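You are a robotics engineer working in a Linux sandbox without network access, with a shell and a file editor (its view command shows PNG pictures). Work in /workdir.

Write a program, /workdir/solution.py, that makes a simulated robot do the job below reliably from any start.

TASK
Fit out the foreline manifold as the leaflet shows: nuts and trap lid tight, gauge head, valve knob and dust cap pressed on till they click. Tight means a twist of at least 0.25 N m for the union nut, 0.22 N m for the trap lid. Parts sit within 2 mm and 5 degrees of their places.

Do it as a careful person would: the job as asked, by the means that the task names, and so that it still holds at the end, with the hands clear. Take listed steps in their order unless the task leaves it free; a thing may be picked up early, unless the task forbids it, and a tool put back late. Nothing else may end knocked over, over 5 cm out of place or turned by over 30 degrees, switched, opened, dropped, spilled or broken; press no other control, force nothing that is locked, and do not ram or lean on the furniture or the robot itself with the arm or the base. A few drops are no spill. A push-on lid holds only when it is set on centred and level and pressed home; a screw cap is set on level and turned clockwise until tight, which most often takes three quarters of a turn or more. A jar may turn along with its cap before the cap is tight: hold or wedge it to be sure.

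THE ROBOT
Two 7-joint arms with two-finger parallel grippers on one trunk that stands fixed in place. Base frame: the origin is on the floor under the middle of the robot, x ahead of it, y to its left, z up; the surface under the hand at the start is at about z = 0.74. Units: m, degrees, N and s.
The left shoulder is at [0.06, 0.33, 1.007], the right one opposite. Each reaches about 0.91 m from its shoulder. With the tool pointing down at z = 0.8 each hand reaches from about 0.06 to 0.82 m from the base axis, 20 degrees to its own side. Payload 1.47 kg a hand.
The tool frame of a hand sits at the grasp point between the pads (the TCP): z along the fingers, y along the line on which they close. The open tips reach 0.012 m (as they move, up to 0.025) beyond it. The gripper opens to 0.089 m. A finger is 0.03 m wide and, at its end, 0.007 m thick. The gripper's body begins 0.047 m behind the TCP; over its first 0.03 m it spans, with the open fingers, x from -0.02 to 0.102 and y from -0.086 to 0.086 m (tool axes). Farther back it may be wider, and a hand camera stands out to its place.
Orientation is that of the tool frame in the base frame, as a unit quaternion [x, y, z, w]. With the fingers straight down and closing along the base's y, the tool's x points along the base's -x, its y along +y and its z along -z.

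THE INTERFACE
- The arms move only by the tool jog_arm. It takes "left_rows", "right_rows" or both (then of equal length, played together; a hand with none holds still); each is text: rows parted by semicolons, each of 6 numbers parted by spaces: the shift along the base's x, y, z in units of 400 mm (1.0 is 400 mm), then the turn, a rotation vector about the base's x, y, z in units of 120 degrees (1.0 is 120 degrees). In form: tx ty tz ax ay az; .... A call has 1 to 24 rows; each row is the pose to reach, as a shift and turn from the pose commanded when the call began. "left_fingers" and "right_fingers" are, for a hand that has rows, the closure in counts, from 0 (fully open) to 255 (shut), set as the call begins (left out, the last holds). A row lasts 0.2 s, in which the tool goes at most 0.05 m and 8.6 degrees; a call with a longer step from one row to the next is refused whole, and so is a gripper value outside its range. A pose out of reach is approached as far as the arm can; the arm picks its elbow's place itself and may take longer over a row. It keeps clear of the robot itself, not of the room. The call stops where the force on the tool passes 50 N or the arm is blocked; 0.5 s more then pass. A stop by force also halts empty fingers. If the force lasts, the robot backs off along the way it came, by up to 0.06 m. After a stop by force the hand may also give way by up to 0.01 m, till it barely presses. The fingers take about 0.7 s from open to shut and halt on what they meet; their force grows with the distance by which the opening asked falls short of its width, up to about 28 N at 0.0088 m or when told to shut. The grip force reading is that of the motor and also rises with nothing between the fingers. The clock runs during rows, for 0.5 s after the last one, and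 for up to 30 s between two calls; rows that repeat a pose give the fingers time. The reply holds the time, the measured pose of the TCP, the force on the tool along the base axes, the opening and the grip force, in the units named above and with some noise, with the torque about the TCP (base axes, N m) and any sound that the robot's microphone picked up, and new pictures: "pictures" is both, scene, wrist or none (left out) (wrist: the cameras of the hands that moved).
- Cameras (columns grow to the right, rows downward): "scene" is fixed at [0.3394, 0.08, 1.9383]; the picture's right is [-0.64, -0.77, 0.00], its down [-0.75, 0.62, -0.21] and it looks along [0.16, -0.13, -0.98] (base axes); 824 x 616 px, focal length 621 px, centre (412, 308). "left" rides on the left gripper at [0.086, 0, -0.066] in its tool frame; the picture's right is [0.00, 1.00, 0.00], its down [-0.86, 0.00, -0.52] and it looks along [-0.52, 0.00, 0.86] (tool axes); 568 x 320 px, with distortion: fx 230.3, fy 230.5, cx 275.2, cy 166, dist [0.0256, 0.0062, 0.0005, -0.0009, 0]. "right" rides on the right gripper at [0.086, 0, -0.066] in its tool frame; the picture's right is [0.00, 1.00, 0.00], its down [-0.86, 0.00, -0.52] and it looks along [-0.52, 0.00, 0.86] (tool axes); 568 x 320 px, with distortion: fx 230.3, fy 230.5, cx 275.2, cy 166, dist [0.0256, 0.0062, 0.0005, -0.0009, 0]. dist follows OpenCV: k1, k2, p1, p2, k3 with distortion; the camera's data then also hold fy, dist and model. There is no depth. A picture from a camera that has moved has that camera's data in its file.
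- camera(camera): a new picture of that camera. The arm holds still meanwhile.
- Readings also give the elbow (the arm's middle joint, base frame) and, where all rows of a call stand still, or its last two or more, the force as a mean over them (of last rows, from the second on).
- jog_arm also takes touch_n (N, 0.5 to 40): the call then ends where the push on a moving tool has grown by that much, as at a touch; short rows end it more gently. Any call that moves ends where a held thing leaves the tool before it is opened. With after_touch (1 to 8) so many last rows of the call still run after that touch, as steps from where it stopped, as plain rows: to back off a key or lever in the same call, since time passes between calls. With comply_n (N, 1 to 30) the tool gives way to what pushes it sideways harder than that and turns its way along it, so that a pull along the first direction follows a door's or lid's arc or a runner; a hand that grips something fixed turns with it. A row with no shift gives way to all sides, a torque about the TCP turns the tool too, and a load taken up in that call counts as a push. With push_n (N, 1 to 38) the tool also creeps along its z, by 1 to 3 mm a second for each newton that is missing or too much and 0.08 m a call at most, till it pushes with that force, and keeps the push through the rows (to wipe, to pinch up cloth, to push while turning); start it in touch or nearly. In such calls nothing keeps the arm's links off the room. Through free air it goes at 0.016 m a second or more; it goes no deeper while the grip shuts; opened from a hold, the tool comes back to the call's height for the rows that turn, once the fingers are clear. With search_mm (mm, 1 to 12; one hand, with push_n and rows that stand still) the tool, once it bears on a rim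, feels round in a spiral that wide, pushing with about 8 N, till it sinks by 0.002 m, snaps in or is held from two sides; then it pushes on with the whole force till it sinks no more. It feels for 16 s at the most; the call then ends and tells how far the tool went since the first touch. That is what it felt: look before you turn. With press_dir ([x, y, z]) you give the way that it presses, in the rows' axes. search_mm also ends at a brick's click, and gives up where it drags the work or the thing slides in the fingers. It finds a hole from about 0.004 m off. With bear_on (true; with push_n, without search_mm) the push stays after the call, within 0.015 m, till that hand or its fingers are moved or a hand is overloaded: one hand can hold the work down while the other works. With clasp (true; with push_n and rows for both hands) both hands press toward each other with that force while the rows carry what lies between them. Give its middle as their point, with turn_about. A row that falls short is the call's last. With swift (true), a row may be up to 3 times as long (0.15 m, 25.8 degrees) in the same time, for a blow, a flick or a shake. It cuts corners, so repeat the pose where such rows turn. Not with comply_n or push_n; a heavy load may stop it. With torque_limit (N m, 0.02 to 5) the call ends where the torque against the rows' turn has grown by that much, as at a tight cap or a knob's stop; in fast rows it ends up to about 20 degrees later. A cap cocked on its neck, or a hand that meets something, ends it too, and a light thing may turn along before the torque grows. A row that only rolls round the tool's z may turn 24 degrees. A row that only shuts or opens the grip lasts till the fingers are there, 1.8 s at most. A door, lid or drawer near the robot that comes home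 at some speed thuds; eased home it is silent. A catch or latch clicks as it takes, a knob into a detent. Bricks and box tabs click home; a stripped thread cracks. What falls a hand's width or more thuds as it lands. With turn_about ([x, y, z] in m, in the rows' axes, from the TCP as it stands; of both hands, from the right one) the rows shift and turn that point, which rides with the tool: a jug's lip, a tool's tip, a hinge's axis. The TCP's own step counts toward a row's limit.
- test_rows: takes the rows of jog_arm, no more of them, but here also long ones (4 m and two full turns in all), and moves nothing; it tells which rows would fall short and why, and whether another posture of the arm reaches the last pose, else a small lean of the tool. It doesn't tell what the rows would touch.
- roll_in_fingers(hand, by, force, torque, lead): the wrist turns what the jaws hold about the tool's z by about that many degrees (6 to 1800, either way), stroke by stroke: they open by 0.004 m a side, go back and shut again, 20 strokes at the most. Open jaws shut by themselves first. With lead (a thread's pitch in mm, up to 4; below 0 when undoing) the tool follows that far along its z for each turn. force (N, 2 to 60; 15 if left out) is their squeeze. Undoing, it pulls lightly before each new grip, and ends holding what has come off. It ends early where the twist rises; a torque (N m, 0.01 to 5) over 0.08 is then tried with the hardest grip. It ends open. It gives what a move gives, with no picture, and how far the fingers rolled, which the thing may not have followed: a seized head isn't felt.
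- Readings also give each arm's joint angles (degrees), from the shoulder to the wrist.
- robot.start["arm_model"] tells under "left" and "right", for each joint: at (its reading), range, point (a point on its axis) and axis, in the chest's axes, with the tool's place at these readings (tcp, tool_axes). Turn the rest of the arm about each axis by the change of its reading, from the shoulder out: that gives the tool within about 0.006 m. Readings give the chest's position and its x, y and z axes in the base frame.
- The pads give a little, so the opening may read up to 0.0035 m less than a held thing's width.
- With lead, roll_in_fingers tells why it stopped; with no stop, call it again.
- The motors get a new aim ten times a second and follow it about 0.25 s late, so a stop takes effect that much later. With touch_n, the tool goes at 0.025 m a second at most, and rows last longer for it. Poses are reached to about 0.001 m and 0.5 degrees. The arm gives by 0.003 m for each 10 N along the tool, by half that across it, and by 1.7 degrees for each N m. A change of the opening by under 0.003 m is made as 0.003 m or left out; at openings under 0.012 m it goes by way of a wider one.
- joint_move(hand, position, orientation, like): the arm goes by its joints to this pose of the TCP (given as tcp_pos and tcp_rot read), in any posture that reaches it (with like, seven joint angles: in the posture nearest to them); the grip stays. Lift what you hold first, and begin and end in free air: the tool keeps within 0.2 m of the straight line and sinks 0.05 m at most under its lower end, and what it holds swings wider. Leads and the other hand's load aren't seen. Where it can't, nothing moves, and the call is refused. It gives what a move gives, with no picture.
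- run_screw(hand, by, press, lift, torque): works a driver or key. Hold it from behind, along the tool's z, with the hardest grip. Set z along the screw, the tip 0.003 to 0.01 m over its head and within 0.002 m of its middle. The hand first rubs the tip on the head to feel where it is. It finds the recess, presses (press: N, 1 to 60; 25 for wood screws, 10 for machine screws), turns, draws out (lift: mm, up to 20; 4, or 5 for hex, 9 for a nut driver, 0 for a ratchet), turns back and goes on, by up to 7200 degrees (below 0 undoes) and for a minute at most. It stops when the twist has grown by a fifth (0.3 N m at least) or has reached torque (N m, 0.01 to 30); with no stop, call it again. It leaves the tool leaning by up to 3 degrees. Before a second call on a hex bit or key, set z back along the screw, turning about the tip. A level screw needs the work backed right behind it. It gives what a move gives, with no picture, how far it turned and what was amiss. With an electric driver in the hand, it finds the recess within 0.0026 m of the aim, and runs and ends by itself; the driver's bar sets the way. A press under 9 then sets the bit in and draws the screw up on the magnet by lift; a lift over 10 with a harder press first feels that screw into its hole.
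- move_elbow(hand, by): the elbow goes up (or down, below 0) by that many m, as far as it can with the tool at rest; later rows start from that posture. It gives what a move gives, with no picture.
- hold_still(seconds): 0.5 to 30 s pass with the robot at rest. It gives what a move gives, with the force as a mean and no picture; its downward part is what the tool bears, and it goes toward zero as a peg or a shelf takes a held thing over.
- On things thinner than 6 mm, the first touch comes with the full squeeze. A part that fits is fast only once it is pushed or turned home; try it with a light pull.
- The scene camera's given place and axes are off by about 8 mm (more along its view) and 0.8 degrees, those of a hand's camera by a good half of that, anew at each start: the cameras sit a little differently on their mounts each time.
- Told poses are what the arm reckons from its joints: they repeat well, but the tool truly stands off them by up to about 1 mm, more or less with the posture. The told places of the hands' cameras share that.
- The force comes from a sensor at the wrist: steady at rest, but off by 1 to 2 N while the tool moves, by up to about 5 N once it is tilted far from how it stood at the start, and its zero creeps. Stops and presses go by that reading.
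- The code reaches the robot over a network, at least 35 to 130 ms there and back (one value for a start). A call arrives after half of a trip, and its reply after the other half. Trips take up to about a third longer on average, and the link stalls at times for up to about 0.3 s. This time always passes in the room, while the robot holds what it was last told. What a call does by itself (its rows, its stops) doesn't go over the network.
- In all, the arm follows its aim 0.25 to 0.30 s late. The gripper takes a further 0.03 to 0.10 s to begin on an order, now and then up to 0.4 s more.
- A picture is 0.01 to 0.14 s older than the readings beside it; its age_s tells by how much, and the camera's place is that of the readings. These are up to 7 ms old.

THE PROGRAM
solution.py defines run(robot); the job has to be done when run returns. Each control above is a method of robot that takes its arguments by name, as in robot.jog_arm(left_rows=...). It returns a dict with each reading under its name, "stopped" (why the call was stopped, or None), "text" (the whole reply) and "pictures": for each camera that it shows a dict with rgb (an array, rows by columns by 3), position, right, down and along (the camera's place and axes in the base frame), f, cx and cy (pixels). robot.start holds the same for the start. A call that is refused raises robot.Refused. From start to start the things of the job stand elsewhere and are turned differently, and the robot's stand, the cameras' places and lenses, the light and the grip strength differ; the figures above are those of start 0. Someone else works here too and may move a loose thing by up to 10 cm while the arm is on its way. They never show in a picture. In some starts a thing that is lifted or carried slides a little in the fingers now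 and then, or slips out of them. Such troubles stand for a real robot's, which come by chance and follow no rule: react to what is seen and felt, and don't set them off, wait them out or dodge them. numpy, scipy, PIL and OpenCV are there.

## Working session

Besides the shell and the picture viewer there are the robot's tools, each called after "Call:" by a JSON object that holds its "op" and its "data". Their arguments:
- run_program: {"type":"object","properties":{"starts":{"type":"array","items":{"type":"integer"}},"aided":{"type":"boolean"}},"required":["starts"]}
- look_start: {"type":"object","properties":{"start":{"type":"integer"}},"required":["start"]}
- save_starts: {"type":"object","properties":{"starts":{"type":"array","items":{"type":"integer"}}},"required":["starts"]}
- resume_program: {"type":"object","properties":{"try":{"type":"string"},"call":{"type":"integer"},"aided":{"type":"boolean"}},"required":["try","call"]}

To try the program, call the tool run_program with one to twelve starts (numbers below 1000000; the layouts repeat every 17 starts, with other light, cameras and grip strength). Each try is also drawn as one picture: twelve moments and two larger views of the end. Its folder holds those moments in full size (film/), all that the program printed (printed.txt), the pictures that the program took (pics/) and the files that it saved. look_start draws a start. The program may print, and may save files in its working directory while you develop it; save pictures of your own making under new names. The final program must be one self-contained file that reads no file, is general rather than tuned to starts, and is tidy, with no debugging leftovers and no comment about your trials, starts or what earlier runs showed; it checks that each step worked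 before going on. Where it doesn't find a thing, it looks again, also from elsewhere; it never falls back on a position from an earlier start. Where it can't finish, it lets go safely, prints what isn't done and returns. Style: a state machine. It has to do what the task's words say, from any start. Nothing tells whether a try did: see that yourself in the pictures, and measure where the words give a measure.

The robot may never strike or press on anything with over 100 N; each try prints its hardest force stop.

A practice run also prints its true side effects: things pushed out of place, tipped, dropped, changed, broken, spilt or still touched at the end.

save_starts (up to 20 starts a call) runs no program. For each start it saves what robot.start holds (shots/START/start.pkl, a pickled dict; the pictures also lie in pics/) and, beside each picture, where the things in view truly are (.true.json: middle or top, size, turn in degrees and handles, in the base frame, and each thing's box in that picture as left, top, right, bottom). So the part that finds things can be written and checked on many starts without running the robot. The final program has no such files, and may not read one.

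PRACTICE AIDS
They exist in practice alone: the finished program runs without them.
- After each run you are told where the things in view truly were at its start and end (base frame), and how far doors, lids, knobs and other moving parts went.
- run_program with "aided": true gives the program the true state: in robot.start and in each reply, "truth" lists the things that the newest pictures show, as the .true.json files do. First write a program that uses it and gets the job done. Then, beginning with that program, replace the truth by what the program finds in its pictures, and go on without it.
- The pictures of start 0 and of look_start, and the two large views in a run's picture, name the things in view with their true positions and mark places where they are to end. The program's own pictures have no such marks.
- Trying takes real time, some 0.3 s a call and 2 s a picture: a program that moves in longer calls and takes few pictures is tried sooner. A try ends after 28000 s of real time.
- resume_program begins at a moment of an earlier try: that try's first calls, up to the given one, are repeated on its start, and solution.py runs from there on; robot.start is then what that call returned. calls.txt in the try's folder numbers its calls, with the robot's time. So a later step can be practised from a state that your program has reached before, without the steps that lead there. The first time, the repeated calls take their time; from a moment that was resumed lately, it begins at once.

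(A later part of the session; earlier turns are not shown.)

```bash
cd /workdir/dev; sed -n 400,800p src/g_job.py
```

```text
            self.task.tries += 5
            raise Trouble(f"the {kind} is not to be seen")
        lookout = lookouts.pop(0)
        if lookout is None:
            self.survey(self.scene(), origin, 0.66)
        else:
            spot, twist = np.append(lookout[0][:2], BENCH + 0.19), lookout[1]
            self.use(min(self.arms, key=lambda arm: apart(arm.shoulder, spot) + (not arm.rims)
                         + 0.15 * (arm is not self.arm)))
            travel(self.arm, self.arm.within_reach(spot, twist), self.terrain(), 0.085)
            self.survey(self.arm.look(), spot, 0.22)
        return self.choose

    def approach(self):
        """Looks at the part from just above it, since it may have been moved."""
        grip, arm, old = self.grip, self.grip.arm, self.grip.body
        self.use(arm)
        for pose in viewpoints(grip, self.terrain()):
            travel(arm, pose, self.terrain(), grip.opening)
            seen = [s.body for s in self.survey(arm.look(), old.middle, 0.13)
                    if s.body.kind == old.kind and apart(s.body.middle, old.middle) < 0.02]
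            if seen or not any(s.body is old for s in self.loose):
                break
        if not seen:
            self.lose(old)
            raise Trouble(f"the {old.kind} is not where it was seen")
        body, yaw = seen[0], grip.pose.yaw
        if body.lying:
            yaw += wrap(2 * (bearing(body.axis) - yaw)) / 2
        alike = abs(body.lean - old.lean) < 5 and (not old.lying or body.axis @ old.axis > 0.9)
        self.grip = alike and try_grip(arm, body, self.terrain(body), yaw, grip.pose.tilt,
                                       *([grip.then.tilt] if grip.then else []))
        dev("AGAIN", ((body.middle - old.middle) * 1e3).round(1), self.grip and round(self.grip.clearance * 1e3, 1))  #dev
        if self.grip and self.grip.clearance > 0.6 * min(grip.clearance, 0.01):
            return self.take
        self.loose = self.loose_but(body) + [Sighting(body, 1.0, 0.5, 1.0)]
        return self.choose

    # ------------------------------------------------------------ states: taking and carrying

    def shut_on(self, body, width):
        """Grips a part, which the fingers centre between them."""
        arm = self.arm
        opening = arm.opening
        arm.set_fingers(0.0)
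        reached = arm.opening
        if abs(reached - width) > 2.5 * MM:
            arm.set_fingers(opening)
            raise Trouble(f"the fingers shut to {reached / MM:.0f} mm on the {body.kind}")
        closing = arm.axes[:, 1]
        arm.take_up(body.moved(closing * ((arm.position - body.middle) @ closing)))

    def take(self):
        """Feels the bench beside the part and grips the part at a known height over it."""
        grip, arm, rise = self.grip, self.arm, 0.0
        self.spurned.append((arm, grip.pose))
        travel(arm, grip.above, self.terrain(), grip.opening)
        self.lose(grip.body)
        lowest = grip.pose.at_height(BENCH + tip_drop(arm.opening, grip.pose.tilt))
        if arm.feel_down(lowest, 3 * MM) if grip.low_down else arm.slide(grip.pose, 5 * MM, touch_n=4):
            rise = arm.position[2] - lowest.position[2]
            if rise > 3.3 * MM:
                raise Trouble(f"a finger met something over the {grip.body.kind}")
        dev("LEVEL", round(BENCH + rise, 4), arm.read("wrist_force"), (arm.position - grip.pose.position).round(4))  #dev
        arm.go(grip.pose.shifted(UP * rise), 0.015)
        self.shut_on(grip.body.moved(UP * rise), grip.width)
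        dev("HELD", grip.body.kind, "w %.4f" % arm.opening, (arm.load.base * 1e3).round(1))  #dev
        sabotage(self)  #dev
        self.spurned.pop()
        self.level, self.misfit = BENCH + rise, False
        return self.set_down if self.relay else self.carry

    def over_port(self, height, offset=(0.0, 0.0), yaw=None):
        """The pose that holds the part's bottom at this height over its port's rim."""
        arm = self.arm
        offset = np.add(offset, self.stems.get(self.task.port, 0.0))
        pose = Pose(arm.rims[self.task.port] + [*offset, height], arm.pose.yaw if yaw is None else yaw)
        return pose.shifted(-pose.axes @ arm.load.base)

    def carry(self):
        rim = self.arm.rims[self.task.port]
        clear = self.stack_top(self.task.port) - rim[2] + 0.02
        travel(self.arm, self.over_port(clear, yaw=self.port_yaw(rim)), self.terrain())
        return self.seat

    def roomy_spots(self, radius):
        """Spots of the work area with room for a part, the handiest first."""
        area, spots = self.work_area(), disc_grid(self.manifold.origin, 0.5, 0.015)
        spots = spots[(spots[:, :2] @ area[:, :2].T + area[:, 2]).max(1) < -0.025]
        local = (spots - self.manifold.origin) @ level_axes(self.manifold.angle)
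        room = np.linalg.norm(np.maximum(np.abs(local[:, :2]) - [0.05, 0.22], 0), axis=1)
        for body in [s.body for s in self.loose]:
            room = np.minimum(room, np.linalg.norm((spots - body.middle)[:, :2], axis=1) - body.spread)
        costs = (0.5 / room.clip(MM, 0.085) + 6 * np.linalg.norm(spots - self.arm.position, axis=1)
                 + 20 * (local[:, 0] > 0.02))
        return [spots[k] for k in np.argsort(costs) if room[k] > radius + 0.012]

    def free_pose(self):
        """A pose for setting the held part down, if may be where it can be brought on."""
        arm, load, tilt = self.arm, self.arm.load, self.grip.pose.tilt
        now, later = self.terrain(), self.terrain(finished=True)
        takers = self.servers(self.task.port) if self.grip.body.upright else [arm]
        spots = self.roomy_spots(self.grip.body.spread)
        handy = [spot for spot in spots if any(0.2 < taker.stretch(Pose(spot + UP * 0.1, 0.0))
                                               < taker.STRETCH - 0.02 for taker in takers)]
        for choice, least, terrain in ((handy, 9 * MM, later), (handy, 3 * MM, now), (spots, 3 * MM, None)):
            for spot in choice:
                pose = setting_pose(load, spot, arm.aim(spot), tilt)
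                if not arm.reaches(pose):
                    continue
                body = settled(pose.holding(load))
                giving = [grip for grip in grips(arm, body, now, [tilt]) if grip.clearance > least]
                if giving and (terrain is None or any(grip.clearance > least for grip in
                                                      self.onward_grips(self.task, body, terrain))):
                    return setting_pose(load, spot, giving[0].pose.yaw, tilt)
        raise Trouble(f"there is no room to set the {load.kind} down")

    def set_down(self):
        """Sets the held part on the bench, to be taken afresh."""
        arm, opening = self.arm, self.grip.opening
        if self.grip.then:
            pose = setting_pose(arm.load, self.grip.body.foot, self.grip.then.yaw, self.grip.then.tilt)
            travel(arm, pose.shifted(UP * HOVER), self.terrain())
        for _ in range(0 if self.grip.then else 4):
            pose = self.free_pose()
            travel(arm, pose.shifted(UP * HOVER), self.terrain())
            self.survey(arm.look(), pose.holding(arm.load).middle, 0.11, [arm.held, arm.held.moved(-UP * 0.012)])
            if self.terrain().clearance(pose.carry(skin_of(opening, arm.load))) > 2 * MM:
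                break
        touched = arm.feel_down(pose, 4 * MM)
        dev("DOWN", touched, arm.held.foot.round(4), round(arm.held.lean))  #dev
        if not touched or arm.held.foot[2] > BENCH + 0.018:
            arm.go(pose.shifted(UP * HOVER))
            self.loose.append(Sighting(Body(self.task.kind, pose.holding(arm.load).foot), 0.0, 0.0, 0.0))
            raise Trouble("the bench is not free there")
        if self.misfit and arm.held.foot[2] < self.level + 1.2 * MM:
            self.note_misfit()
        self.misfit = False
        self.loose.append(Sighting(settled(arm.held), 1.0, 0.7, 1.0))
        arm.let_go(opening)
        arm.go(pose.shifted(UP * HOVER), 0.02)
        return self.choose

    # ------------------------------------------------------------ states: fitting a part

    def depth(self):
        return float(self.arm.held.base[2] - self.arm.rims[self.task.port][2])

    def lower(self, offset):
        """Lowers the part, aiming afresh on the way, until it meets something."""
        way, above = FITS[self.task.kind], FITS[self.task.kind].entry + 2.5 * MM
        heights = np.linspace(self.depth(), above, int(abs(self.depth() - above) / 0.02) + 3)[1:]
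        stages = [(height, 4 * MM) for height in heights]
        if way.entry - way.seat > 0.012:
            stages += [(way.entry - 3 * MM, MM), (way.seat + 2 * MM, 2.5 * MM)]
        for height, pace in stages + [(way.seat - 4 * MM, MM)]:
            if self.arm.slide(self.over_port(height, offset), pace, touch_n=3.5 if pace == MM else 4):
                return

    def goes_on(self, offset):
        """Tries to set the part on at an offset.

        Only over a mate that is clamped does the hand feel round for the way in: it would drag a loose one.
        """
        arm, way = self.arm, FITS[self.task.kind]
        self.lower(offset)
        dev("SEAT", self.task.kind, (offset * 1e3).round(1), "depth %.1f" % (self.depth() * 1e3), ((arm.held.base - arm.rims[self.task.port])[:2] * 1e3).round(2))  #dev
        if way.pressed and way.on <= self.depth() < way.entry + 0.015:
            if way.snug:
                arm.push(self.over_port(way.home, offset), 17)
            else:
                outcome = arm.send([STILL] * 2, push_n=12, search_mm=3)
                dev("FELT", "depth %.1f" % (self.depth() * 1e3), ((arm.held.base - arm.rims[self.task.port])[:2] * 1e3).round(2), outcome)  #dev
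                return "sank" in (outcome or "") or arm.clicked
        return way.is_on(self.depth())

    def seat(self):
        """Sets the part on. One that stops too high has mostly slid in the fingers, and is taken afresh.

        If it had not slid, it is tried a little to each side the next time.
        """
        arm, task, way = self.arm, self.task, FITS[self.task.kind]
        arm.clicked, offsets = False, [np.zeros(3)]
        if task.misfits and not way.clicks:
            offsets += list(circle(0.9 * MM, 4) if task.misfits % 2 else circle(1.6 * MM, 6))
        for offset in offsets:
            if self.goes_on(offset[:2]):
                task.body = self.on_port(task, min(self.depth(), way.entry) if way.pressed else way.seat)
                self.upset.discard(task.kind)
                arm.let_go(HOLDS[task.kind].width + 0.011)
                return self.screw if way.torque else self.press if way.pressed else self.check
            if not way.on <= self.depth() < way.entry + 2 * MM or way.clicks:
                break
            arm.go(self.over_port(way.entry + 4 * MM, offset[:2]), 5 * MM)
        self.misfit = True
        raise Trouble(f"the {task} does not go on")

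    def twist_felt(self, zero):
        return float(self.arm.read("wrist_torque")[2] - zero)

    def screw(self):
        """Turns the nut or lid down stroke by stroke, and then by small steps to well over its torque."""
        arm, task, way, hold = self.arm, self.task, FITS[self.task.kind], HOLDS[self.task.kind]
        rim = arm.rims[task.port]
        ahead = (task.body.base[2] - self.on_port(task, way.home).base[2]) / PITCH * 360
        while ahead > -1100:
            arm.set_fingers(hold.width + 0.011)
            arm.roll(150 - arm.wrist_angle)
            height = way.home + max(ahead, 0) / 360 * PITCH + hold.low + tip_reach(hold.width)
            arm.go(Pose(rim + UP * height, arm.pose.yaw))
            zero = self.twist_felt(0.0)
            arm.set_fingers(0.0)
            if abs(arm.opening - hold.width) > 2.5 * MM:
                arm.set_fingers(hold.width + 0.011)
                raise Trouble(f"the {task} is not square in the fingers")
            start = arm.wrist_angle
            while arm.wrist_angle > -140:
                free = ahead - (start - arm.wrist_angle) - 100
                pace = 10.0 if free > 10 else 2.0
                angle = min(arm.wrist_angle + 150, 16 * pace, max(free, 32))
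                stopped = arm.roll(-angle, pace, angle / 360 * PITCH, torque_limit=0.15)
                dev("TURN", round(ahead - start + arm.wrist_angle), arm.read("wrist_torque"), arm.read("wrist_force"), bool(stopped))  #dev
                if stopped and self.tighten(zero):
                    dev("TIGHT", round(ahead - start + arm.wrist_angle))  #dev
                    arm.set_fingers(hold.width + 0.011)
                    task.body, task.fast = self.on_port(task, way.home), True
                    return self.check
            ahead -= start - arm.wrist_angle
        arm.set_fingers(hold.width + 0.011)
        raise Trouble(f"the {task} does not come tight")

    def tighten(self, zero):
        """Turns on by small steps; returns whether the twist has passed the torque asked for."""
        arm, torque, twists = self.arm, FITS[self.task.kind].torque, []
        while len(twists) < 12 and arm.wrist_angle > -168:
            arm.roll(-2.0, 1.1)
            twists.append(self.twist_felt(zero))
            dev("NUDGE", round(arm.wrist_angle, 1), round(twists[-1], 2), arm.read("wrist_force"))  #dev
            if twists[-1] > 1.45 * torque:
                return True
            if len(twists) >= 5 and max(twists[-3:]) < 0.08:
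                break
        return len(twists) >= 4 and min(twists[-4:]) > 1.15 * torque

    def tips_on(self, depth):
        """The pose in which the finger tips touch the top of the part when its bottom is at this depth."""
        kind, rim = self.task.kind, self.arm.rims[self.task.port]
        height = depth + SHAPES[kind].height + tip_reach(FITS[kind].span)
        return Pose(rim + [*np.add((0, 0), self.stems.get(self.task.port, 0.0)), height], self.port_yaw(rim))

    def feel_top(self):
        """The depth at which the finger tips find the part, or None if it is not on its port."""
        arm, task, way = self.arm, self.task, FITS[self.task.kind]
        thought = task.body.base[2] - self.on_port(task, 0.0).base[2]
        above = self.tips_on(max(way.entry, thought) + 0.012)
        if apart(arm.position, above.position) > 0.012:
            travel(arm, above, self.terrain())
        else:
            arm.go(replace(above, yaw=arm.pose.yaw), 0.015)
            arm.roll(arm.twist(above) - arm.wrist_angle)
        arm.set_fingers(way.span)
        touched = arm.feel_down(self.tips_on(thought), thought - way.home + way.slack + 3 * MM)
        depth = arm.position[2] - self.tips_on(0.0).position[2]
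        dev("TOP", task.kind, touched, "depth %.1f" % (depth * 1e3))  #dev
        return depth if touched and depth > way.home - way.slack else None

    def press(self):
        """Presses the part home with the shut finger tips, harder and harder until it clicks."""
        arm, task, way = self.arm, self.task, FITS[self.task.kind]
        if self.feel_top() is None:
            raise Trouble(f"the {task} is not under the fingers")
        home = self.tips_on(way.home)

        def enough(force):
            return force > 15 and (arm.clicked if way.clicks else arm.position[2] < home.position[2] + 0.5 * MM)

        short = arm.push(home.shifted(-UP * 4 * MM), 41, enough) - home.position[2]
        dev("PRESSED", task.kind, "depth %.1f" % ((way.home + short) * 1e3), arm.clicked)  #dev
        arm.go(home.shifted(UP * (short + 0.012)), 0.01)
        task.body = self.on_port(task, way.home + max(short, 0.0))
        if short > (2.5 * MM if arm.clicked else 1.2 * MM):
            raise Trouble(f"the {task} does not go home")
        task.fast = True
        return self.check

    def check(self):
        """Looks at the part on its port. Where the picture leaves doubt, the fingers feel it."""
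        arm, task = self.arm, self.task
        rim = arm.rims[task.port]
        arm.go(Pose(np.append(rim[:2], self.stack_top(task.port) + 0.04), arm.pose.yaw), 0.02)
        arm.set_fingers(0.07)
        expected = Body(task.kind, rim + UP * FITS[task.kind].home)
        others = [body for body in self.built() if body is not task.body and body.top > expected.base[2]]
        freedoms = np.concatenate([LEVEL * MM, [[0, 0, 0.5 * MM, 0, 0, 0]], np.roll(LEVEL, 3, 1) * 0.04])
        view = arm.look()
        body, quality = fit_edges(view, expected, freedoms, 2 * MM, others)
        if task.kind == "union nut":
            kind = next(other.kind for other in self.tasks if other.port == task.port and other.step == 4)
            stem, clear = fit_edges(view, Body(kind, rim + UP * FITS[kind].home), LEVEL * MM, 2 * MM, [body])
            self.stems[task.port] = (stem.base - rim)[:2].clip(-1.3 * MM, 1.3 * MM) * (clear > 0.3)
            dev("STEM", kind, ((stem.base - rim) * 1e3).round(2), round(clear, 2))  #dev
        dev("CHECK", task.kind, ((body.middle - expected.middle) * 1e3).round(2), "lean %.1f q %.2f" % (body.lean, quality))  #dev
        if quality < 0.3 or body.lean > 3 or np.linalg.norm(body.middle - expected.middle) > 1.8 * MM:
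            return self.examine
        return self.tick_off

    def examine(self):
        """Feels how high a doubtful part stands on its port, and goes on by that."""
        task, way = self.task, FITS[self.task.kind]
        self.use(min(self.servers(task.port), key=lambda arm: arm is not self.arm))
        self.arm.clicked, depth = False, self.feel_top()
        self.arm.go(self.arm.pose.shifted(UP * 0.012), 0.01)
        if depth is None:
            self.lose(task.body)
            self.upset.add(task.kind)
            task.body, task.fast = None, False
            for port in PORTS:
                self.doubt_port(port)
            raise Trouble(f"the {task.kind} is not on its port")
        if depth < way.home + 1.4 * MM and task.fast == bool(way.torque or way.pressed):
            return self.tick_off
        task.tries += 2
        task.body = self.on_port(task, depth - 0.7 * MM)
        if way.torque and way.is_on(depth):
            return self.screw
        return self.press if way.pressed and depth < way.entry + 0.5 * MM else self.take_off

    def take_off(self):
        """Takes a part that stands too high off its port again."""
        arm, task = self.arm, self.task
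        body = task.body.moved(np.append((arm.rims[task.port] - task.body.base)[:2], 0))
        self.grip = Grip(arm, body, grip_pose(body, arm.pose.yaw, 0), HOLDS[task.kind].width,
                         2 * body.shape.radius + 0.014)
        arm.set_fingers(self.grip.opening)
        if arm.slide(self.grip.pose, 3 * MM, touch_n=4):
            raise Trouble(f"a finger met something beside the {task}")
        self.shut_on(body, self.grip.width)
        task.body, task.fast = None, False
        return self.set_down

    def tick_off(self):
        self.task.done = True
        print(f"done: {self.task}")
        return self.choose

    # ------------------------------------------------------------ setbacks and the end

    def recover(self, trouble):
        """Counts a setback and picks the state that makes it good."""
        self.task.tries += 1
        if not all(self.servers(port) for port in PORTS):
            self.task.tries += 4
            return self.calibrate if self.manifold else self.find_work
        if isinstance(trouble, Dropped):
            self.note_drop(self.arm.held)
            self.arm.load = None
        return self.set_down if self.arm.load else self.choose

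    def note_misfit(self):
        """A part that sat well in the fingers did not go on: it may be upside down, or its mate amiss."""
        self.task.misfits += 1
        self.upset.add(self.task.kind)
        if self.task.misfits > 1:
            self.doubt_port(self.task.port)

    def note_drop(self, body):
        """A part that fell may lie any way up, and may have landed on a port or knocked what is on one."""
        self.lose(body)
        self.upset.add(body.kind)
        for port in PORTS:
            distance = apart(self.manifold.socket(port).base, body.middle)
            if port == self.task.port and distance < 0.02 and not self.relay:
                self.task.body = self.on_port(self.task, FITS[body.kind].seat)
            elif distance < 0.07:
                self.doubt_port(port)

    def finish(self):
        for arm in self.arms if self.manifold else ():
            try:
                if arm.load:
                    self.set_down()
                self.park(arm)
            except (Trouble, self.robot.Refused) as trouble:
                print(f"the {arm.side} hand stays where it is: {trouble}")
        for task in self.open_tasks:
            print(f"not done: {task}")
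        if not self.open_tasks:
            print("the manifold is fitted out")


def run(robot):
    Job(robot).run()
```

```bash
cd /workdir/dev; cat build.py devtail.py lg.py pv.py tr.py e10.py mkexp2.py; ls ../runs | tail -30
```

```text
import glob,os,sys,base64,zlib
d=os.path.dirname(os.path.abspath(__file__))
s=''.join(open(f).read() for f in sorted(glob.glob(d+'/src/*.py')))
if len(sys.argv)>1:
    s+=open(d+'/devtail.py').read()
    r=None
    if len(sys.argv)>3: r=(int(sys.argv[3]),base64.b64encode(zlib.compress(open(f'{d}/../runs/{sys.argv[2]}/ckpt_{sys.argv[3]}.pkl','rb').read())).decode(),eval(sys.argv[4]) if len(sys.argv)>4 else {})
    s+='RESUME = %r\n'%(r,)
    if os.environ.get('SAB'): s+=open(d+'/'+os.environ['SAB']).read()
else: s=''.join(l for l in s.splitlines(True) if not l.rstrip().endswith('#dev')).replace('def run(self, first=None):','def run(self):')
compile(s,'solution.py','exec'); open(d+'/../solution.py','w').write(s); print(s.count('\n'),'lines')


import builtins, pickle, time, traceback
_log = []; _state = {"t": 0.0, "n": 0}
np.set_printoptions(precision=4, suppress=True, linewidth=250, legacy="1.25")
def dev(*a):
    with open("log.txt", "a") as f: builtins.print("%4d %6.1f" % (_state["n"], _state["t"]), *a, file=f)
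def print(*a):
    dev("PRINT", *a)
    if not str(a[0]).startswith("done"): _log.append(str(a[0])[:70])
class Proxy:
    def __init__(s, r): s.r = r; s.start = r.start; s.Refused = r.Refused
    def __getattr__(s, name):
        def call(**k):
            if time.time() - _state.setdefault("t0", time.time()) > LIMIT: raise RuntimeError("dev time limit")
            q = getattr(s.r, name)(**k); _state["n"] += 1; _state["t"] = q.get("t", _state["t"])
            h = "left" if "left_rows" in k else "right" if "right_rows" in k else k.get("hand")
            extra = [l for l in q["text"].split("\n") if not l.startswith(("left_", "right_", "chest", "t:", "left joints", "right joints", "truth", "taken"))]
            with open("calls.log", "a") as f:
                builtins.print(_state["n"], _state["t"], name, {a: (b.count(";") + 1 if a.endswith("rows") else b) for a, b in k.items()},
                    *([q[h + "_" + n] for n in ("tcp_pos", "tcp_rot", "wrist_force", "wrist_torque", "grip_width", "joint angles", "elbow")] if h else []), extra or "", file=f)
            if q.get("truth"):
                with open("truth.log", "a") as f: builtins.print(_state["n"], [(t["name"], t["centre"], t.get("tilt")) for t in (q["truth"]["things"] if isinstance(q["truth"], dict) else q["truth"])], file=f)
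            if any("heard" in l or "out of reach" in l for l in extra): dev("TEXT", extra)
            return q
        return call
import io, base64, zlib
class _P(pickle.Pickler):
    def persistent_id(s, o):
        if isinstance(o, Proxy): return "ROBOT"
        if isinstance(o, View): return "NONE"
        if isinstance(o, dict) and "rgb" in o: return "NONE"
        if isinstance(o, type) and o.__module__ == Job.__module__: return o.__name__
def checkpoint(job):
    with open("ckpt_%d.pkl" % _state["n"], "wb") as f: _P(f).dump(job)
def restore(data, robot):
    class U(pickle.Unpickler):
        def persistent_load(s, k): return robot if k == "ROBOT" else None if k == "NONE" else globals()[k]
    return U(io.BytesIO(zlib.decompress(base64.b64decode(data)))).load()
SABOTAGE = None; LIMIT = 2700
def sabotage(job):
    if SABOTAGE: SABOTAGE(job)
def run(robot):
    robot = Proxy(robot); first = None; t0 = time.time()
    if RESUME:
        job = restore(RESUME[1], robot); _state["n"] = RESUME[0]; first = job.choose
        for k, v in RESUME[2].items(): job.__dict__.setdefault(k, v)
    else: job = Job(robot)
    try: job.run(first)
    except Exception: dev(traceback.format_exc()); _log.append(traceback.format_exc()[-300:])
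    dev("REAL", time.time() - t0)
    builtins.print("done %d; " % sum(t.done for t in job.tasks), " | ".join([l for l in _log if not l.startswith("not done")][-5:]))
import sys,re
run,a,b=sys.argv[1],int(sys.argv[2]),int(sys.argv[3]); pat=sys.argv[4] if len(sys.argv)>4 else None; w=int(sys.argv[5]) if len(sys.argv)>5 else 170
for l in open(f'/workdir/runs/{run}/log.txt'):
    m=re.match(r' *(\d+) +[\d.]+ (.*)',l)
    if not m: print(l.rstrip()[:200]); continue
    if a<=int(m[1])<=b and (re.match(pat,m[2]) if pat else not re.match('STATE|SEEN|PUSH|TURN|NUDGE|PRINT done|HIDDEN|LEVEL',m[2])): print(m[1],m[2][:w])
from lib import *
run=sys.argv[1]; P=runpics(run); ims=[]
for a in sys.argv[2:]:
    n=max(k for k in P if k<=int(a)); im=Image.open(P[n]).convert('RGB').resize((568,320)); ImageDraw.Draw(im).text((3,3),str(n),fill=(255,255,0)); ims.append(im)
sheet(ims,2)
from lib import *
run,a,b=sys.argv[1],int(sys.argv[2]),int(sys.argv[3]); T=table(run); last=None
for n in sorted(T):
    if a<=n<=b:
        cur=[(t[0].split()[-1],*t[1],t[2]) for t in T[n] if any(k in t[0] for k in sys.argv[4:])]
        new=[c for c in cur if last is None or c not in last]
        if new: print(n,new)
        last=cur
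NAMES={'small centring ring':'small ring','large centring ring':'large ring'}
GROUPS=[("union nut","gauge tube","dust cap"),("valve knob","hose nozzle","drying cartridge"),("gauge head","valve housing","union nut"),("trap lid","blanking stopper","valve knob")]
def things(q):
    t=q.get("truth") or []; return t["things"] if isinstance(t,dict) else t
def run(robot):
    robot=Proxy(robot); job=Job(robot); R=job.arms[0].readings; out=[]
    job.find_work(); job.calibrate(); checkpoint(job)
    seed=int(abs(robot.start["right_tcp_pos"][2]*1e4)); rng=np.random.default_rng(seed)
    key=tuple(float(v) for v in np.round(robot.start["pictures"]["scene"]["position"],3))
    def true(body):
        c=[t for t in things(R) if t["name"]==body.kind]
        return min(c,key=lambda t:apart(t["centre"],body.middle)) if c else None
    def refresh(body,arm):
        """look from above; take truth position, refine by edges"""
        travel(arm,Pose(body.foot+UP*0.1,arm.aim(body.foot)),job.terrain(),0.08); v=arm.look(); t=true(body)
        dev("TRUE",body.kind,t,"thought",body.middle.round(4),round(body.lean),round(bearing(body.axis)))
        if t is None: raise Trouble("gone")
        lean=min([0,*body.shape.rests],key=lambda r:abs(r-t["tilt"]))
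        off=np.zeros(3); cands=[]
        for d in (range(-60,61,10) if 0<lean<180 else [0]):
            b=resting(body.kind,np.append(t["centre"][:2],BENCH),lean,bearing(body.axis)+d)
            fr=np.concatenate([LEVEL*2*MM,[[0,0,0,0,0,0.1]]]) if b.lying else LEVEL*2*MM
            b,q=fit_edges(v,b,fr,5*MM); cands.append((q-abs(d)/1000,b))
        q,b=max(cands,key=lambda c:c[0]); job.loose=[s for s in job.loose if not touching(s.body,body) and not touching(s.body,b)]+[Sighting(b,1,0.7,1)]
        dev("DATA",_state["n"],b.kind,b.foot[:2].round(4).tolist(),lean,round(bearing(b.axis),1),round(q,2),t["tilt"]); return b
    def pictures(b,arm):
        tag=lambda:dev("DATA",_state["n"],b.kind,b.foot[:2].round(4).tolist(),round(b.lean),round(bearing(b.axis),1),0,0)
        for tw in (100,-70):
            travel(arm,Pose(b.foot+UP*0.08,arm.aim(b.foot)+tw+rng.uniform(-30,30)),job.terrain(),0.07); arm.look(); tag()
        for tw in (-130,0,130):
            travel(arm,arm.within_reach(b.foot+np.append(heading(rng.uniform(0,360))*rng.uniform(0.02,0.1),0.19),tw),job.terrain(),0.085); arm.look(); tag()
        job.scene(); tag()
    def turn(b,arm,sense):
        """sense +1 = away from upright"""
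        aim=arm.aim(b.middle); opts=[]
        for s in (1,-1):
            yaw=bearing(s*b.axis) if b.lying else aim
            if abs(wrap(yaw-aim))>35: continue
            for least in (-30,-25):
                tl=(least,least+90)[::s*-sense if b.lying else s]
                if b.upright:
                    base=pinch(b.kind,0,tl)
                    if base is None: continue
                    pose=Pose(b.base,yaw,tl[0]); g=Grip(arm,b,pose.shifted(-pose.axes@base),girth(b.kind).width,2*b.shape.radius+0.016)
                    g.then=setting_pose(Body(b.kind,base,b.axis@pose.axes),b.foot,yaw,tl[1]); T=job.terrain(b)
                    g.clearance=min(T.clearance(np.concatenate([p.carry(skin_of(g.opening)),arm.forearm(p)])) for p in (g.pose,g.then)); g.cost=-g.clearance
                    if g.clearance>3*MM and all(arm.reaches(p.shifted(UP*r)) for p in (g.pose,g.then) for r in (0,0.08)): opts.append(g)
                else:
                    g=try_grip(arm,b,job.terrain(b),yaw,*tl)
                    if g: opts.append(g)
        if sense<0: opts=turning_grips(arm,b,job.terrain(b)) or opts
        if not opts: raise Trouble("no turning grip")
        job.grip=g=min(opts,key=lambda g:g.cost); job.relay=True; dev("TURNING",b.kind,round(b.lean),g.pose.tilt,g.then.tilt,round(g.clearance*1e3))
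        job.take(); job.set_down(); return refresh(job.loose[-1].body,arm)
    for kind in GROUPS[STARTS[key]%4]:
        try:
            job.task=[t for t in job.tasks if t.kind==kind][0]
            for attempt in range(3):
                body=job.sightings(kind)[0]; _,_,job.grip,job.relay=min(job.relays(job.task,body),key=lambda o:o[0])
                try:
                    if job.approach()==job.take: break
                except Trouble:
                    while not job.sightings(kind): job.search()
            job.take(); arm=job.arm; T=job.terrain(); best=None
            for spot in job.roomy_spots(0.03):
                if 0.45<apart(spot,arm.shoulder)<0.68:
                    c=min(T.clearance(np.concatenate([p.carry(skin_of(0.07)),arm.forearm(p)])) for p in [Pose(spot+UP*0.024,arm.aim(spot),t) for t in (60,-30,0)])
                    if all(arm.reaches(Pose(spot+UP*z,arm.aim(spot),t)) for z in (0.02,0.1) for t in (60,-30,job.grip.pose.tilt)) and (best is None or c>best[0]): best=c,spot
                    if best and best[0]>0.014: break
            if best is None: dev("NOSPOT"); job.set_down(); continue
            dev("SPOT",best); job.free_pose=lambda:setting_pose(arm.load,best[1],arm.aim(best[1]),job.grip.pose.tilt)
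            job.set_down(); del job.free_pose
            b=refresh(job.loose[-1].body,arm); b=turn(b,arm,1); pictures(b,arm); b=refresh(b,arm)
            if kind in ("union nut","valve knob","gauge head","trap lid","dust cap","blanking stopper") and b.lean<170:
                b=turn(b,arm,1); pictures(b,arm); b=refresh(b,arm)
            for _ in range(3):
                if b.lean>5: b=turn(b,arm,-1)
            out.append("%s %d"%(kind,b.lean))
        except (Trouble,robot.Refused,IndexError,ValueError) as e:
            dev("FAIL",kind,traceback.format_exc()[-400:]); out.append("%s: %s"%(kind,str(e)[:40])); job.__dict__.pop("free_pose",None)
            if job.arm.load: job.arm.let_go(0.08)
            job.arm.set_fingers(0.08)
    builtins.print(out)
import glob,sys,pickle,numpy as np
s=''.join(open(f).read() for f in sorted(glob.glob('src/*.py')))+open('devtail.py').read()+open(sys.argv[1]).read(); S={}
for st in sys.argv[2:]:
    d=pickle.load(open(f'../shots/{st}/start.pkl','rb')); S[tuple(float(v) for v in np.round(d['pictures']['scene']['position'],3))]=int(st)
s+='STARTS=%r\n'%S; compile(s,'s','exec'); open('../solution.py','w').write(s)
017_start10
017_start4
018_start12
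018_start17
018_start2
018_start8
019_start18
019_start20
019_start21
019_start22
019_start23
019_start24
019_start26
019_start27
019_start28
019_start30
019_start31
019_start32
020_start34
020_start35
020_start36
020_start37
020_start38
020_start39
020_start40
020_start41
020_start42
020_start43
020_start44
020_start45
```

```bash
cd /workdir/dev; cat lib.py u1.py; for s in 34 35 36 37 38 39 40 41 42 43 44 45; do echo == $s; grep -E "JUMP" ../runs/020_start$s/log.txt | head -4 | cut -c1-150; done
```

```text
import glob,os,pickle,json,sys,time
dev=checkpoint=sabotage=lambda *a:None
_d=os.path.dirname(os.path.abspath(__file__))
for _f in sorted(glob.glob(_d+'/src/*.py')): exec(compile(open(_f).read(),_f,'exec'))
from PIL import Image, ImageDraw
np.set_printoptions(precision=4,suppress=True,linewidth=200)
def overlay(view,bodies,centre=None,half=45,scale=4,others=(),text=''):
    c=view.project(bodies[0].middle if centre is None else centre); x0,y0=int(c[0]-half),int(c[1]-half)
    im=Image.fromarray(view.rgb.astype(np.uint8)).crop((x0,y0,x0+2*half,y0+2*half)).resize((int(2*half*scale),)*2,Image.BICUBIC); D=ImageDraw.Draw(im)
    for b in bodies:
        p,_=b.edges(view.eye,2.5*view.pixel_size(b.middle)); p=p[view.sees(p,[o for o in list(others)+list(bodies) if o is not b])]
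        for u,v in (view.project(p)-[x0,y0]+0.5)*scale: D.rectangle([u-0.5,v-0.5,u+0.5,v+0.5],fill=(255,0,255))
    D.text((2,2),text,fill=(255,255,0)); return im
def sheet(ims,cols,out='/tmp/a.png',size=None):
    if size: ims=[i.resize((size,size)) for i in ims]
    w,h=ims[0].size; W=Image.new('RGB',(w*cols,h*((len(ims)+cols-1)//cols)))
    for i,im in enumerate(ims): W.paste(im,(i%cols*w,i//cols*h))
    W.save(out)
def logview(l,h='right',c=None):
    q=l[1]; return View(l[2][h],c,finger_blocks(np.array(q[h+'_tcp_pos']),Rotation.from_quat(q[h+'_tcp_rot']).as_matrix(),q[h+'_grip_width'],0.0015))
NAMES={'small centring ring':'small ring','large centring ring':'large ring'}
def truth_bodies(things):
    return [Body(NAMES.get(t['name'],t['name']),np.array(list(t['centre'][:2])+[0.74])) for t in things if NAMES.get(t['name'],t['name']) in SHAPES]
def shot(s,cam):
    d=pickle.load(open(f'{_d}/../shots/{s}/start.pkl','rb')); th=json.load(open(f'{_d}/../shots/{s}/pics/000_{cam}.true.json'))['things']
    return d,th

def arm_blocks(q,h):
    p=np.array(q[h+'_tcp_pos']); A=Rotation.from_quat(q[h+'_tcp_rot']).as_matrix(); sh=np.array([0.06,0.33 if h=='left' else -0.33,1.007]); el=np.array(q[h+'_elbow']); w=p-0.26*A[:,2]
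    return [box_between(sh-UP*0.2,sh,0.075),box_between(sh,el,0.085),box_between(el,w,0.11),Block(p,A,(-0.06,-0.095,-0.3),(0.125,0.095,0.02))]
def shotview(s,cam,C=None):
    d,th=shot(s,cam); c=None if C is None else C[s,cam][0]
    if cam=='scene': scr=arm_blocks(d,'left')+arm_blocks(d,'right')
    else: scr=finger_blocks(np.array(d[cam+'_tcp_pos']),Rotation.from_quat(d[cam+'_tcp_rot']).as_matrix(),d[cam+'_grip_width'],0.0015)+arm_blocks(d,'left' if cam=='right' else 'right')
    return View(d['pictures'][cam],c,scr),truth_bodies(th)
def layout(k):
    m=Manifold(*pickle.load(open(_d+'/man.pkl','rb'))[k%17]); l=Leaflet(*pickle.load(open(_d+'/leaf.pkl','rb'))[k%17])
    def zone(p):
        q=(p-m.origin)@level_axes(m.angle); return (q[...,0]>-0.3)&(q[...,0]<0.33)&(np.abs(q[...,1])<0.55)
    return m,l,zone,m.blocks()+l.blocks()+[box_round(m.socket(p)) for p in PORTS]

def runpics(run):
    """call number -> picture file, for camera calls"""
    calls=[int(l.split()[0]) for l in open(f'{_d}/../runs/{run}/calls.log') if l.split()[2]=='camera' or "'pictures'" in l]
    fs=[f for f in sorted(glob.glob(f'{_d}/../runs/{run}/pics/*.png'),key=lambda f:int(os.path.basename(f).split('_')[0])) if not os.path.basename(f).startswith('000_')]
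    return dict(zip(calls,fs[-len(calls):] if len(fs)>len(calls) else fs))
def runview(run,call,c=None,screens=()):
    f=runpics(run)[call]; p=json.load(open(f[:-4]+'.json')); p['rgb']=np.array(Image.open(f).convert('RGB')); return View(p,c,screens)
import re
def runpose(run,call,h):
    """last reading of a hand at or before a call: position, axes, opening"""
    out=None
    for l in open(f'{_d}/../runs/{run}/calls.log'):
        if int(l.split()[0])>call: break
        if h+'_rows' in l:
            m=re.search(r'\} (\[.*?\]) (\[.*?\]) (\[.*?\]) (\[.*?\]) ([0-9.]+)',l)
            out=np.array(eval(m[1])),Rotation.from_quat(eval(m[2])).as_matrix(),float(m[5])
    return out
import ast,io
def loadckpt(run,n=None):
    ns=sorted(int(f.split('_')[-1][:-4]) for f in glob.glob(f'{_d}/../runs/{run}/ckpt_*.pkl')); n=ns[-1] if n is None else max([k for k in ns if k<=n] or ns[:1])
    class U(pickle.Unpickler):
        def persistent_load(s,k): return None if k in('ROBOT','NONE') else globals()[k]
        def find_class(s,m,name): return globals()[name] if name in globals() and isinstance(globals()[name],type) else super().find_class(m,name)
    return U(open(f'{_d}/../runs/{run}/ckpt_{n}.pkl','rb')).load()
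def table(run):
    return {int(l.split(' ',1)[0]):ast.literal_eval(l.split(' ',1)[1]) for l in open(f'{_d}/../runs/{run}/truth.log')}
def calls(run):
    C={}
    for l in open(f'{_d}/../runs/{run}/calls.log'):
        m=re.search(r'\} (\[.*?\]) (\[.*?\]) (\[.*?\]) (\[.*?\]) ([0-9.]+)',l)
        if m: C[int(l.split()[0])]=('left' if "'left" in l else 'right',np.array(eval(m[1])),Rotation.from_quat(eval(m[2])).as_matrix(),float(m[5]))
    return C
def armview(run,n,job,C,P=None):
    h,p,A,w=C[n]; arm=[a for a in job.arms if a.side==h][0]; f=(P or runpics(run))[n]
    q=json.load(open(f[:-4]+'.json')); q['rgb']=np.array(Image.open(f).convert('RGB'))
    q['position']=p+A@CAMERA
    return View(q,arm.correction,finger_blocks(p,A,w,1.2*MM))
from lib import *
def getview(run,n,job,C,P):
    if 'scene' in P[n]:
        q=json.load(open(P[n][:-4]+'.json')); q['rgb']=np.array(Image.open(P[n]).convert('RGB')); return View(q,job.scene_correction)
    return armview(run,n,job,C,P)
def mkbench(job,v): return Bench(v,job.in_zone,job.manifold.blocks()+job.leaflet.blocks()+[box_round(b) for b in job.built()])
if __name__=='__main__':
    run,kind=sys.argv[1:3]; spot=np.array([float(sys.argv[3]),float(sys.argv[4]),BENCH]); lean=int(sys.argv[5]); C,P=calls(run),runpics(run); ims=[]
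    for n in map(int,sys.argv[6:]):
        job=loadckpt(run,n); v=getview(run,n,job,C,P); B=mkbench(job,v); pl=disc_grid(spot,0.03,4*MM); odd=B.odd_places(pl)
        G=sorted(B.guesses(pl,kind,lean),key=lambda g:-g[0])[:4]; S=[B.sighting(g[1]) for g in G]
        print(n,len(odd),'nearest odd',min([apart(o,spot) for o in odd],default=9),[(round(g[0],2),round(bearing(s.body.axis)),((s.body.middle-spot)[:2]*1e3).round(0).tolist(),round(s.colours,2),round(s.edges,2),round(s.share,2)) for g,s in zip(G,S)])
        if S: s=max(S,key=lambda s:s.worth); ims.append(overlay(v,[s.body],half=int(0.045/v.pixel_size(spot)),scale=6,text=str(n)))
    sheet(ims,4,size=300)
== 34
   1    3.4 JUMP right [-54.2 -40.9  -0.6 133.6  -0.4  87.2 -89.6] [-0.0003  0.0003 -0.    ]
   2    6.4 JUMP left [-53.7 -41.1  -0.9 133.8  -0.6  87.  -89.3] [ 0.     -0.0002 -0.0004]
   4   10.4 JUMP right [   8.3   -1.8    0.8  105.8   -0.1   76.1 -110. ] [-0.0002 -0.001  -0.    ]
  44   73.8 JUMP right [-54.8 -41.   -0.4 133.7   0.   87.2  89.9] [-0.001  -0.0002 -0.    ]
== 35
   1    2.9 JUMP right [-53.9 -40.8  -0.8 133.6  -0.4  87.3 -89.2] [-0.0003  0.0003 -0.0003]
   2    5.4 JUMP left [-53.8 -41.1  -0.8 133.8  -0.6  87.1 -89.2] [ 0.0002 -0.0002  0.0002]
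   4    8.9 JUMP left [  23.9   -1.9    4.3  105.7    0.1   76.2 -110. ] [-0.0008 -0.0012  0.0005]
  44   70.9 JUMP left [-54.7 -41.   -0.3 133.8  -0.2  87.1  90.1] [-0.0002  0.0001 -0.0003]
== 36
   1    2.8 JUMP right [-54.  -40.8  -0.8 133.5  -0.4  87.3 -89.4] [-0.0003 -0.0001  0.0001]
   2    4.9 JUMP left [-54.6 -40.6  -0.3 133.5  -0.2  87.3  90.2] [-0.0003  0.0004 -0.    ]
   4    9.3 JUMP left [ 23.2  -2.    4.4 106.    0.1  76.  109.8] [-0.0003  0.0008  0.0002]
  52   85.1 JUMP left [-54.7 -40.9  -0.3 133.6  -0.1  87.3  89.6] [-0.0005 -0.0002  0.0001]
== 37
   1    2.9 JUMP right [-53.9 -40.8  -0.8 133.6  -0.4  87.2 -89.5] [-0.0003 -0.0003 -0.0004]
   2    5.9 JUMP left [-53.9 -41.   -0.7 133.7  -0.5  87.1 -89.2] [ 0.      0.     -0.0001]
   4    9.3 JUMP right [  17.1   -1.7    2.5  105.7    0.1   76.1 -110.1] [ 0.0002  0.0004 -0.0005]
  36   59.6 JUMP right [-53.9 -41.   -0.7 133.7  -0.6  87.2 -89.5] [-0.0005  0.0003 -0.    ]
== 38
   1    3.4 JUMP right [-54.1 -40.8  -0.9 133.6  -0.4  87.3 -89.5] [-0.0007 -0.0001  0.0002]
   2    6.2 JUMP left [-54.  -40.9  -0.7 133.7  -0.4  87.2 -89.4] [-0.0001  0.     -0.0002]
   4   10.4 JUMP right [  15.3   -1.8    3.2  105.8    0.1   76.3 -110. ] [-0.0003 -0.0005  0.0002]
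  36   62.3 JUMP right [-53.8 -40.8  -0.8 133.6  -0.6  87.2 -89.6] [-0.0004 -0.0003 -0.0001]
== 39
   1    3.1 JUMP right [-53.9 -40.9  -0.7 133.6  -0.4  87.3 -89.5] [ 0.0001 -0.      0.0005]
   2    5.7 JUMP left [-54.  -40.9  -0.8 133.6  -0.4  87.3 -89.4] [-0.0005 -0.0002  0.0002]
   4    9.9 JUMP right [  17.    -1.7    3.   105.7    0.2   76.2 -110.2] [ 0.0007 -0.0002 -0.0001]
  36   61.6 JUMP right [-54.  -41.   -0.6 133.7  -0.4  87.1 -89.5] [-0.0002  0.0003  0.0001]
== 40
   1    3.4 JUMP right [-54.2 -40.7  -0.6 133.5  -0.3  87.3 -89.5] [ 0.0001 -0.0001  0.0001]
   2    6.1 JUMP left [-53.8 -41.   -0.8 133.7  -0.5  87.2 -89.2] [-0.0003 -0.0004 -0.0001]
   4   10.2 JUMP right [   4.6   -2.1    3.6  105.9    0.1   76.1 -110.1] [-0.0006 -0.0011  0.0006]
  52   85.4 JUMP right [-54.1 -40.9  -0.6 133.7  -0.3  87.2 -89.6] [-0.0006  0.0003 -0.0008]
== 41
   1    3.4 JUMP right [-54.  -40.8  -0.8 133.6  -0.3  87.2 -89.4] [-0.0002 -0.0004 -0.0002]
   2    6.0 JUMP left [-54.1 -40.7  -0.6 133.5  -0.4  87.3 -89.4] [-0.0004  0.0002  0.0001]
   4    9.9 JUMP right [   5.8   -2.1    4.   106.2    0.3   75.7 -110.3] [-0.     -0.0014 -0.0003]
  44   72.5 JUMP right [-54.8 -41.   -0.3 133.8   0.   87.1  90. ] [-0.0007  0.0003 -0.0006]
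== 42
   1    3.0 JUMP right [-53.9 -41.   -0.7 133.7  -0.6  87.2 -89.2] [-0.0006  0.0005  0.    ]
   2    6.9 JUMP left [-53.8 -41.   -0.8 133.7  -0.5  87.1 -89.4] [0.0002 0.0001 0.0002]
   4   10.3 JUMP right [  12.3   -1.9    2.7  106.1    0.1   75.8 -110.2] [ 0.0001  0.0002 -0.0005]
  20   38.6 JUMP right [ 14.   -1.9  23.1 105.6   0.7  76.3 -90.8] [0.0002 0.     0.0002]
== 43
   1    3.5 JUMP right [-54.  -40.9  -0.6 133.7  -0.5  87.1 -89.5] [ 0.0002 -0.0003  0.0002]
   2    6.5 JUMP left [-53.7 -41.1  -0.9 133.9  -0.5  87.  -89.5] [-0.0003 -0.0002 -0.0003]
   4   10.9 JUMP left [  23.6   -1.9    5.2  106.     0.    75.9 -109.9] [ 0.0006  0.001  -0.0002]
  44   73.1 JUMP left [-54.4 -40.7  -0.4 133.5  -0.2  87.4  90.3] [ 0.     -0.0002  0.    ]
== 44
   1    3.3 JUMP right [-54.2 -40.9  -0.5 133.7  -0.4  87.2 -89.3] [-0.0001  0.0005  0.    ]
   2    5.9 JUMP left [-53.9 -40.7  -0.8 133.5  -0.4  87.4 -89.4] [-0.0004  0.      0.0002]
   4    9.2 JUMP right [  12.3   -1.6    1.1  105.6   -0.2   76.3 -109.8] [ 0.0002  0.0014 -0.0004]
  44   72.7 JUMP right [-54.4 -41.   -0.5 133.7  -0.3  87.2  90. ] [-0.0007 -0.      0.0002]
== 45
   1    3.0 JUMP right [-54.1 -40.8  -0.8 133.6  -0.4  87.3 -89.8] [-0.0006 -0.0002 -0.0004]
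   2    6.5 JUMP left [-54.  -40.9  -0.6 133.7  -0.5  87.1 -89.5] [-0.0001  0.0001 -0.0002]
   4   10.9 JUMP left [  24.2   -1.8    3.4  105.9    0.3   76.  -110.2] [-0.0001  0.0003 -0.0003]
  37   64.0 JUMP left [-54.  -41.   -0.8 133.7  -0.4  87.1 -89.4] [-0.0004 -0.0001  0.0001]
```

```bash
cd /workdir/dev; for s in 34 36 37 40 41 45; do echo == $s; grep -E "DATA|TURNING|FAIL" ../runs/020_start$s/log.txt | awk '{ $2=""; print }' | cut -c1-100 | awk '{k=$4 $5 $6 $7 $8 $9; if (k!=p) print; p=k}' | grep -v Traceback | head -14; done; cat drops.py | head -30
```

```text
== 34
76  DATA 76 gauge head [0.5843, 0.2146] 0 0.0 0.59 0
76  TURNING gauge head 0 -30 60 6
90  DATA 90 gauge head [0.584, 0.2139] 90 167.7 0.57 90
107  DATA 107 gauge head [0.5843, 0.2141] 90 167.7 0.56 90
107  TURNING gauge head 90 -25 65 6
123  DATA 123 gauge head [0.5837, 0.2141] 180 -150.0 0.48 180
140  DATA 140 gauge head [0.5837, 0.2138] 180 -150.0 0.49 180
140  TURNING gauge head 180 60 -30 6
154  DATA 154 gauge head [0.5835, 0.2133] 90 167.8 0.56 90
154  TURNING gauge head 90 60 -30 6
167  DATA 167 gauge head [0.5866, 0.2128] 0 0.0 0.57 0
188  DATA 188 union nut [0.5401, 0.0335] 0 0.0 0.62 0
== 36
107  DATA 107 union nut [0.3466, 0.0845] 0 0.0 0.54 0
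107  TURNING union nut 0 -25 65 6
123  DATA 123 union nut [0.346, 0.0848] 90 -125.0 0.47 90
141  DATA 141 union nut [0.3459, 0.0848] 90 -124.9 0.47 90
141  TURNING union nut 90 -25 65 6
157  DATA 157 union nut [0.3467, 0.0853] 180 161.4 0.44 180
174  DATA 174 union nut [0.3469, 0.0852] 180 161.4 0.45 180
174  TURNING union nut 180 60 -30 6
189  DATA 189 union nut [0.3454, 0.0869] 90 -124.9 0.46 90
189  TURNING union nut 90 65 -10 6
204  DATA 204 union nut [0.3503, 0.0876] 0 0.0 0.54 0
220  DATA 220 gauge tube [0.4225, 0.0553] 0 0.0 0.46 0
== 37
86  DATA 86 valve knob [0.5506, -0.3601] 0 0.0 0.42 0
86  TURNING valve knob 0 -30 60 4
100  DATA 100 valve knob [0.5499, -0.3528] 90 176.6 0.42 90
117  DATA 117 valve knob [0.5498, -0.353] 90 176.9 0.37 90
135  DATA 135 hose nozzle [0.5349, -0.2846] 0 0.0 0.41 0
155  DATA 155 drying cartridge [0.5649, 0.3449] 0 0.0 0.61 0
155  TURNING drying cartridge 0 -30 60 6
168  DATA 168 drying cartridge [0.5644, 0.3447] 90 -179.1 0.42 90
185  DATA 185 drying cartridge [0.5642, 0.345] 90 -179.0 0.47 90
185  TURNING drying cartridge 90 60 -30 6
199  DATA 199 drying cartridge [0.5631, 0.3453] 0 0.0 0.61 0
== 40
84  DATA 84 union nut [0.5369, 0.2295] 0 0.0 0.63 0
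84  TURNING union nut 0 -30 60 6
100  DATA 100 union nut [0.5382, 0.2309] 90 169.1 0.46 90
117  DATA 117 union nut [0.5382, 0.231] 90 168.6 0.5 90
117  TURNING union nut 90 -30 60 6
134  DATA 134 union nut [0.5392, 0.2307] 180 86.5 0.53 180
151  DATA 151 union nut [0.5394, 0.2306] 180 86.5 0.56 180
151  TURNING union nut 180 -30 60 6
167  DATA 167 union nut [0.5403, 0.229] 90 -8.1 0.42 90
167  TURNING union nut 90 -30 60 6
185  DATA 185 union nut [0.5418, 0.2279] 0 0.0 0.62 0
204  DATA 204 gauge tube [0.5204, -0.415] 0 0.0 0.52 0
204  TURNING gauge tube 0 -30 60 6
219  DATA 219 gauge tube [0.5206, -0.4187] 103 168.0 0.4 103
== 41
84  DATA 84 valve knob [0.5091, -0.2205] 0 0.0 0.4 0
102  DATA 102 hose nozzle [0.5559, -0.1605] 0 0.0 0.45 0
122  DATA 122 drying cartridge [0.5558, 0.2147] 0 0.0 0.38 0
122  TURNING drying cartridge 0 -30 60 6
137  DATA 137 drying cartridge [0.5576, 0.2145] 90 166.8 0.33 90
154  DATA 154 drying cartridge [0.5576, 0.2145] 90 166.6 0.32 90
154  TURNING drying cartridge 90 60 -30 6
170  DATA 170 drying cartridge [0.5582, 0.2141] 0 0.0 0.43 0
== 45
84  DATA 84 valve knob [0.4761, -0.1447] 0 0.0 0.47 0
102  DATA 102 hose nozzle [0.6107, -0.2503] 0 0.0 0.5 0
121  DATA 121 drying cartridge [0.565, 0.3647] 0 0.0 0.6 0
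121  TURNING drying cartridge 0 -30 60 6
135  DATA 135 drying cartridge [0.5653, 0.3643] 90 -176.2 0.45 90
152  DATA 152 drying cartridge [0.5651, 0.3643] 90 -176.0 0.45 90
152  TURNING drying cartridge 90 60 -30 6
166  DATA 166 drying cartridge [0.5645, 0.3645] 0 0.0 0.6 0
from slides import *
for run in sys.argv[1:]:
    T,C=table(run),calls(run); L=open(f'../runs/{run}/calls.log').read().split('\n')
    for l in open(f'../runs/{run}/log.txt'):
        if ' HELD ' in l: n0=int(l.split()[0]); kind=l.split(' HELD ')[1].split(' w ')[0]
        if 'left the fingers' in l:
            n=int(l.split()[0]); print('==',run,kind,'taken',n0,'lost',n)
            for k in range(n0,n+1):
                row=[x for x in L if x.startswith(f'{k} ')][0]
                print('  ',k,row.split()[1],C[k][1] if k in C else '',C[k][3] if k in C else '',row[row.rfind('] [\'') + 2:][:230] if "] ['" in row else row[row.rfind('] ["') + 2:][:230] if '] ["' in row else '')
            for k in range(n,n+8):
                c=[t for t in T.get(k,[]) if NAMES.get(t[0],t[0])==kind]
                if c: print('   truth',k,c)
```

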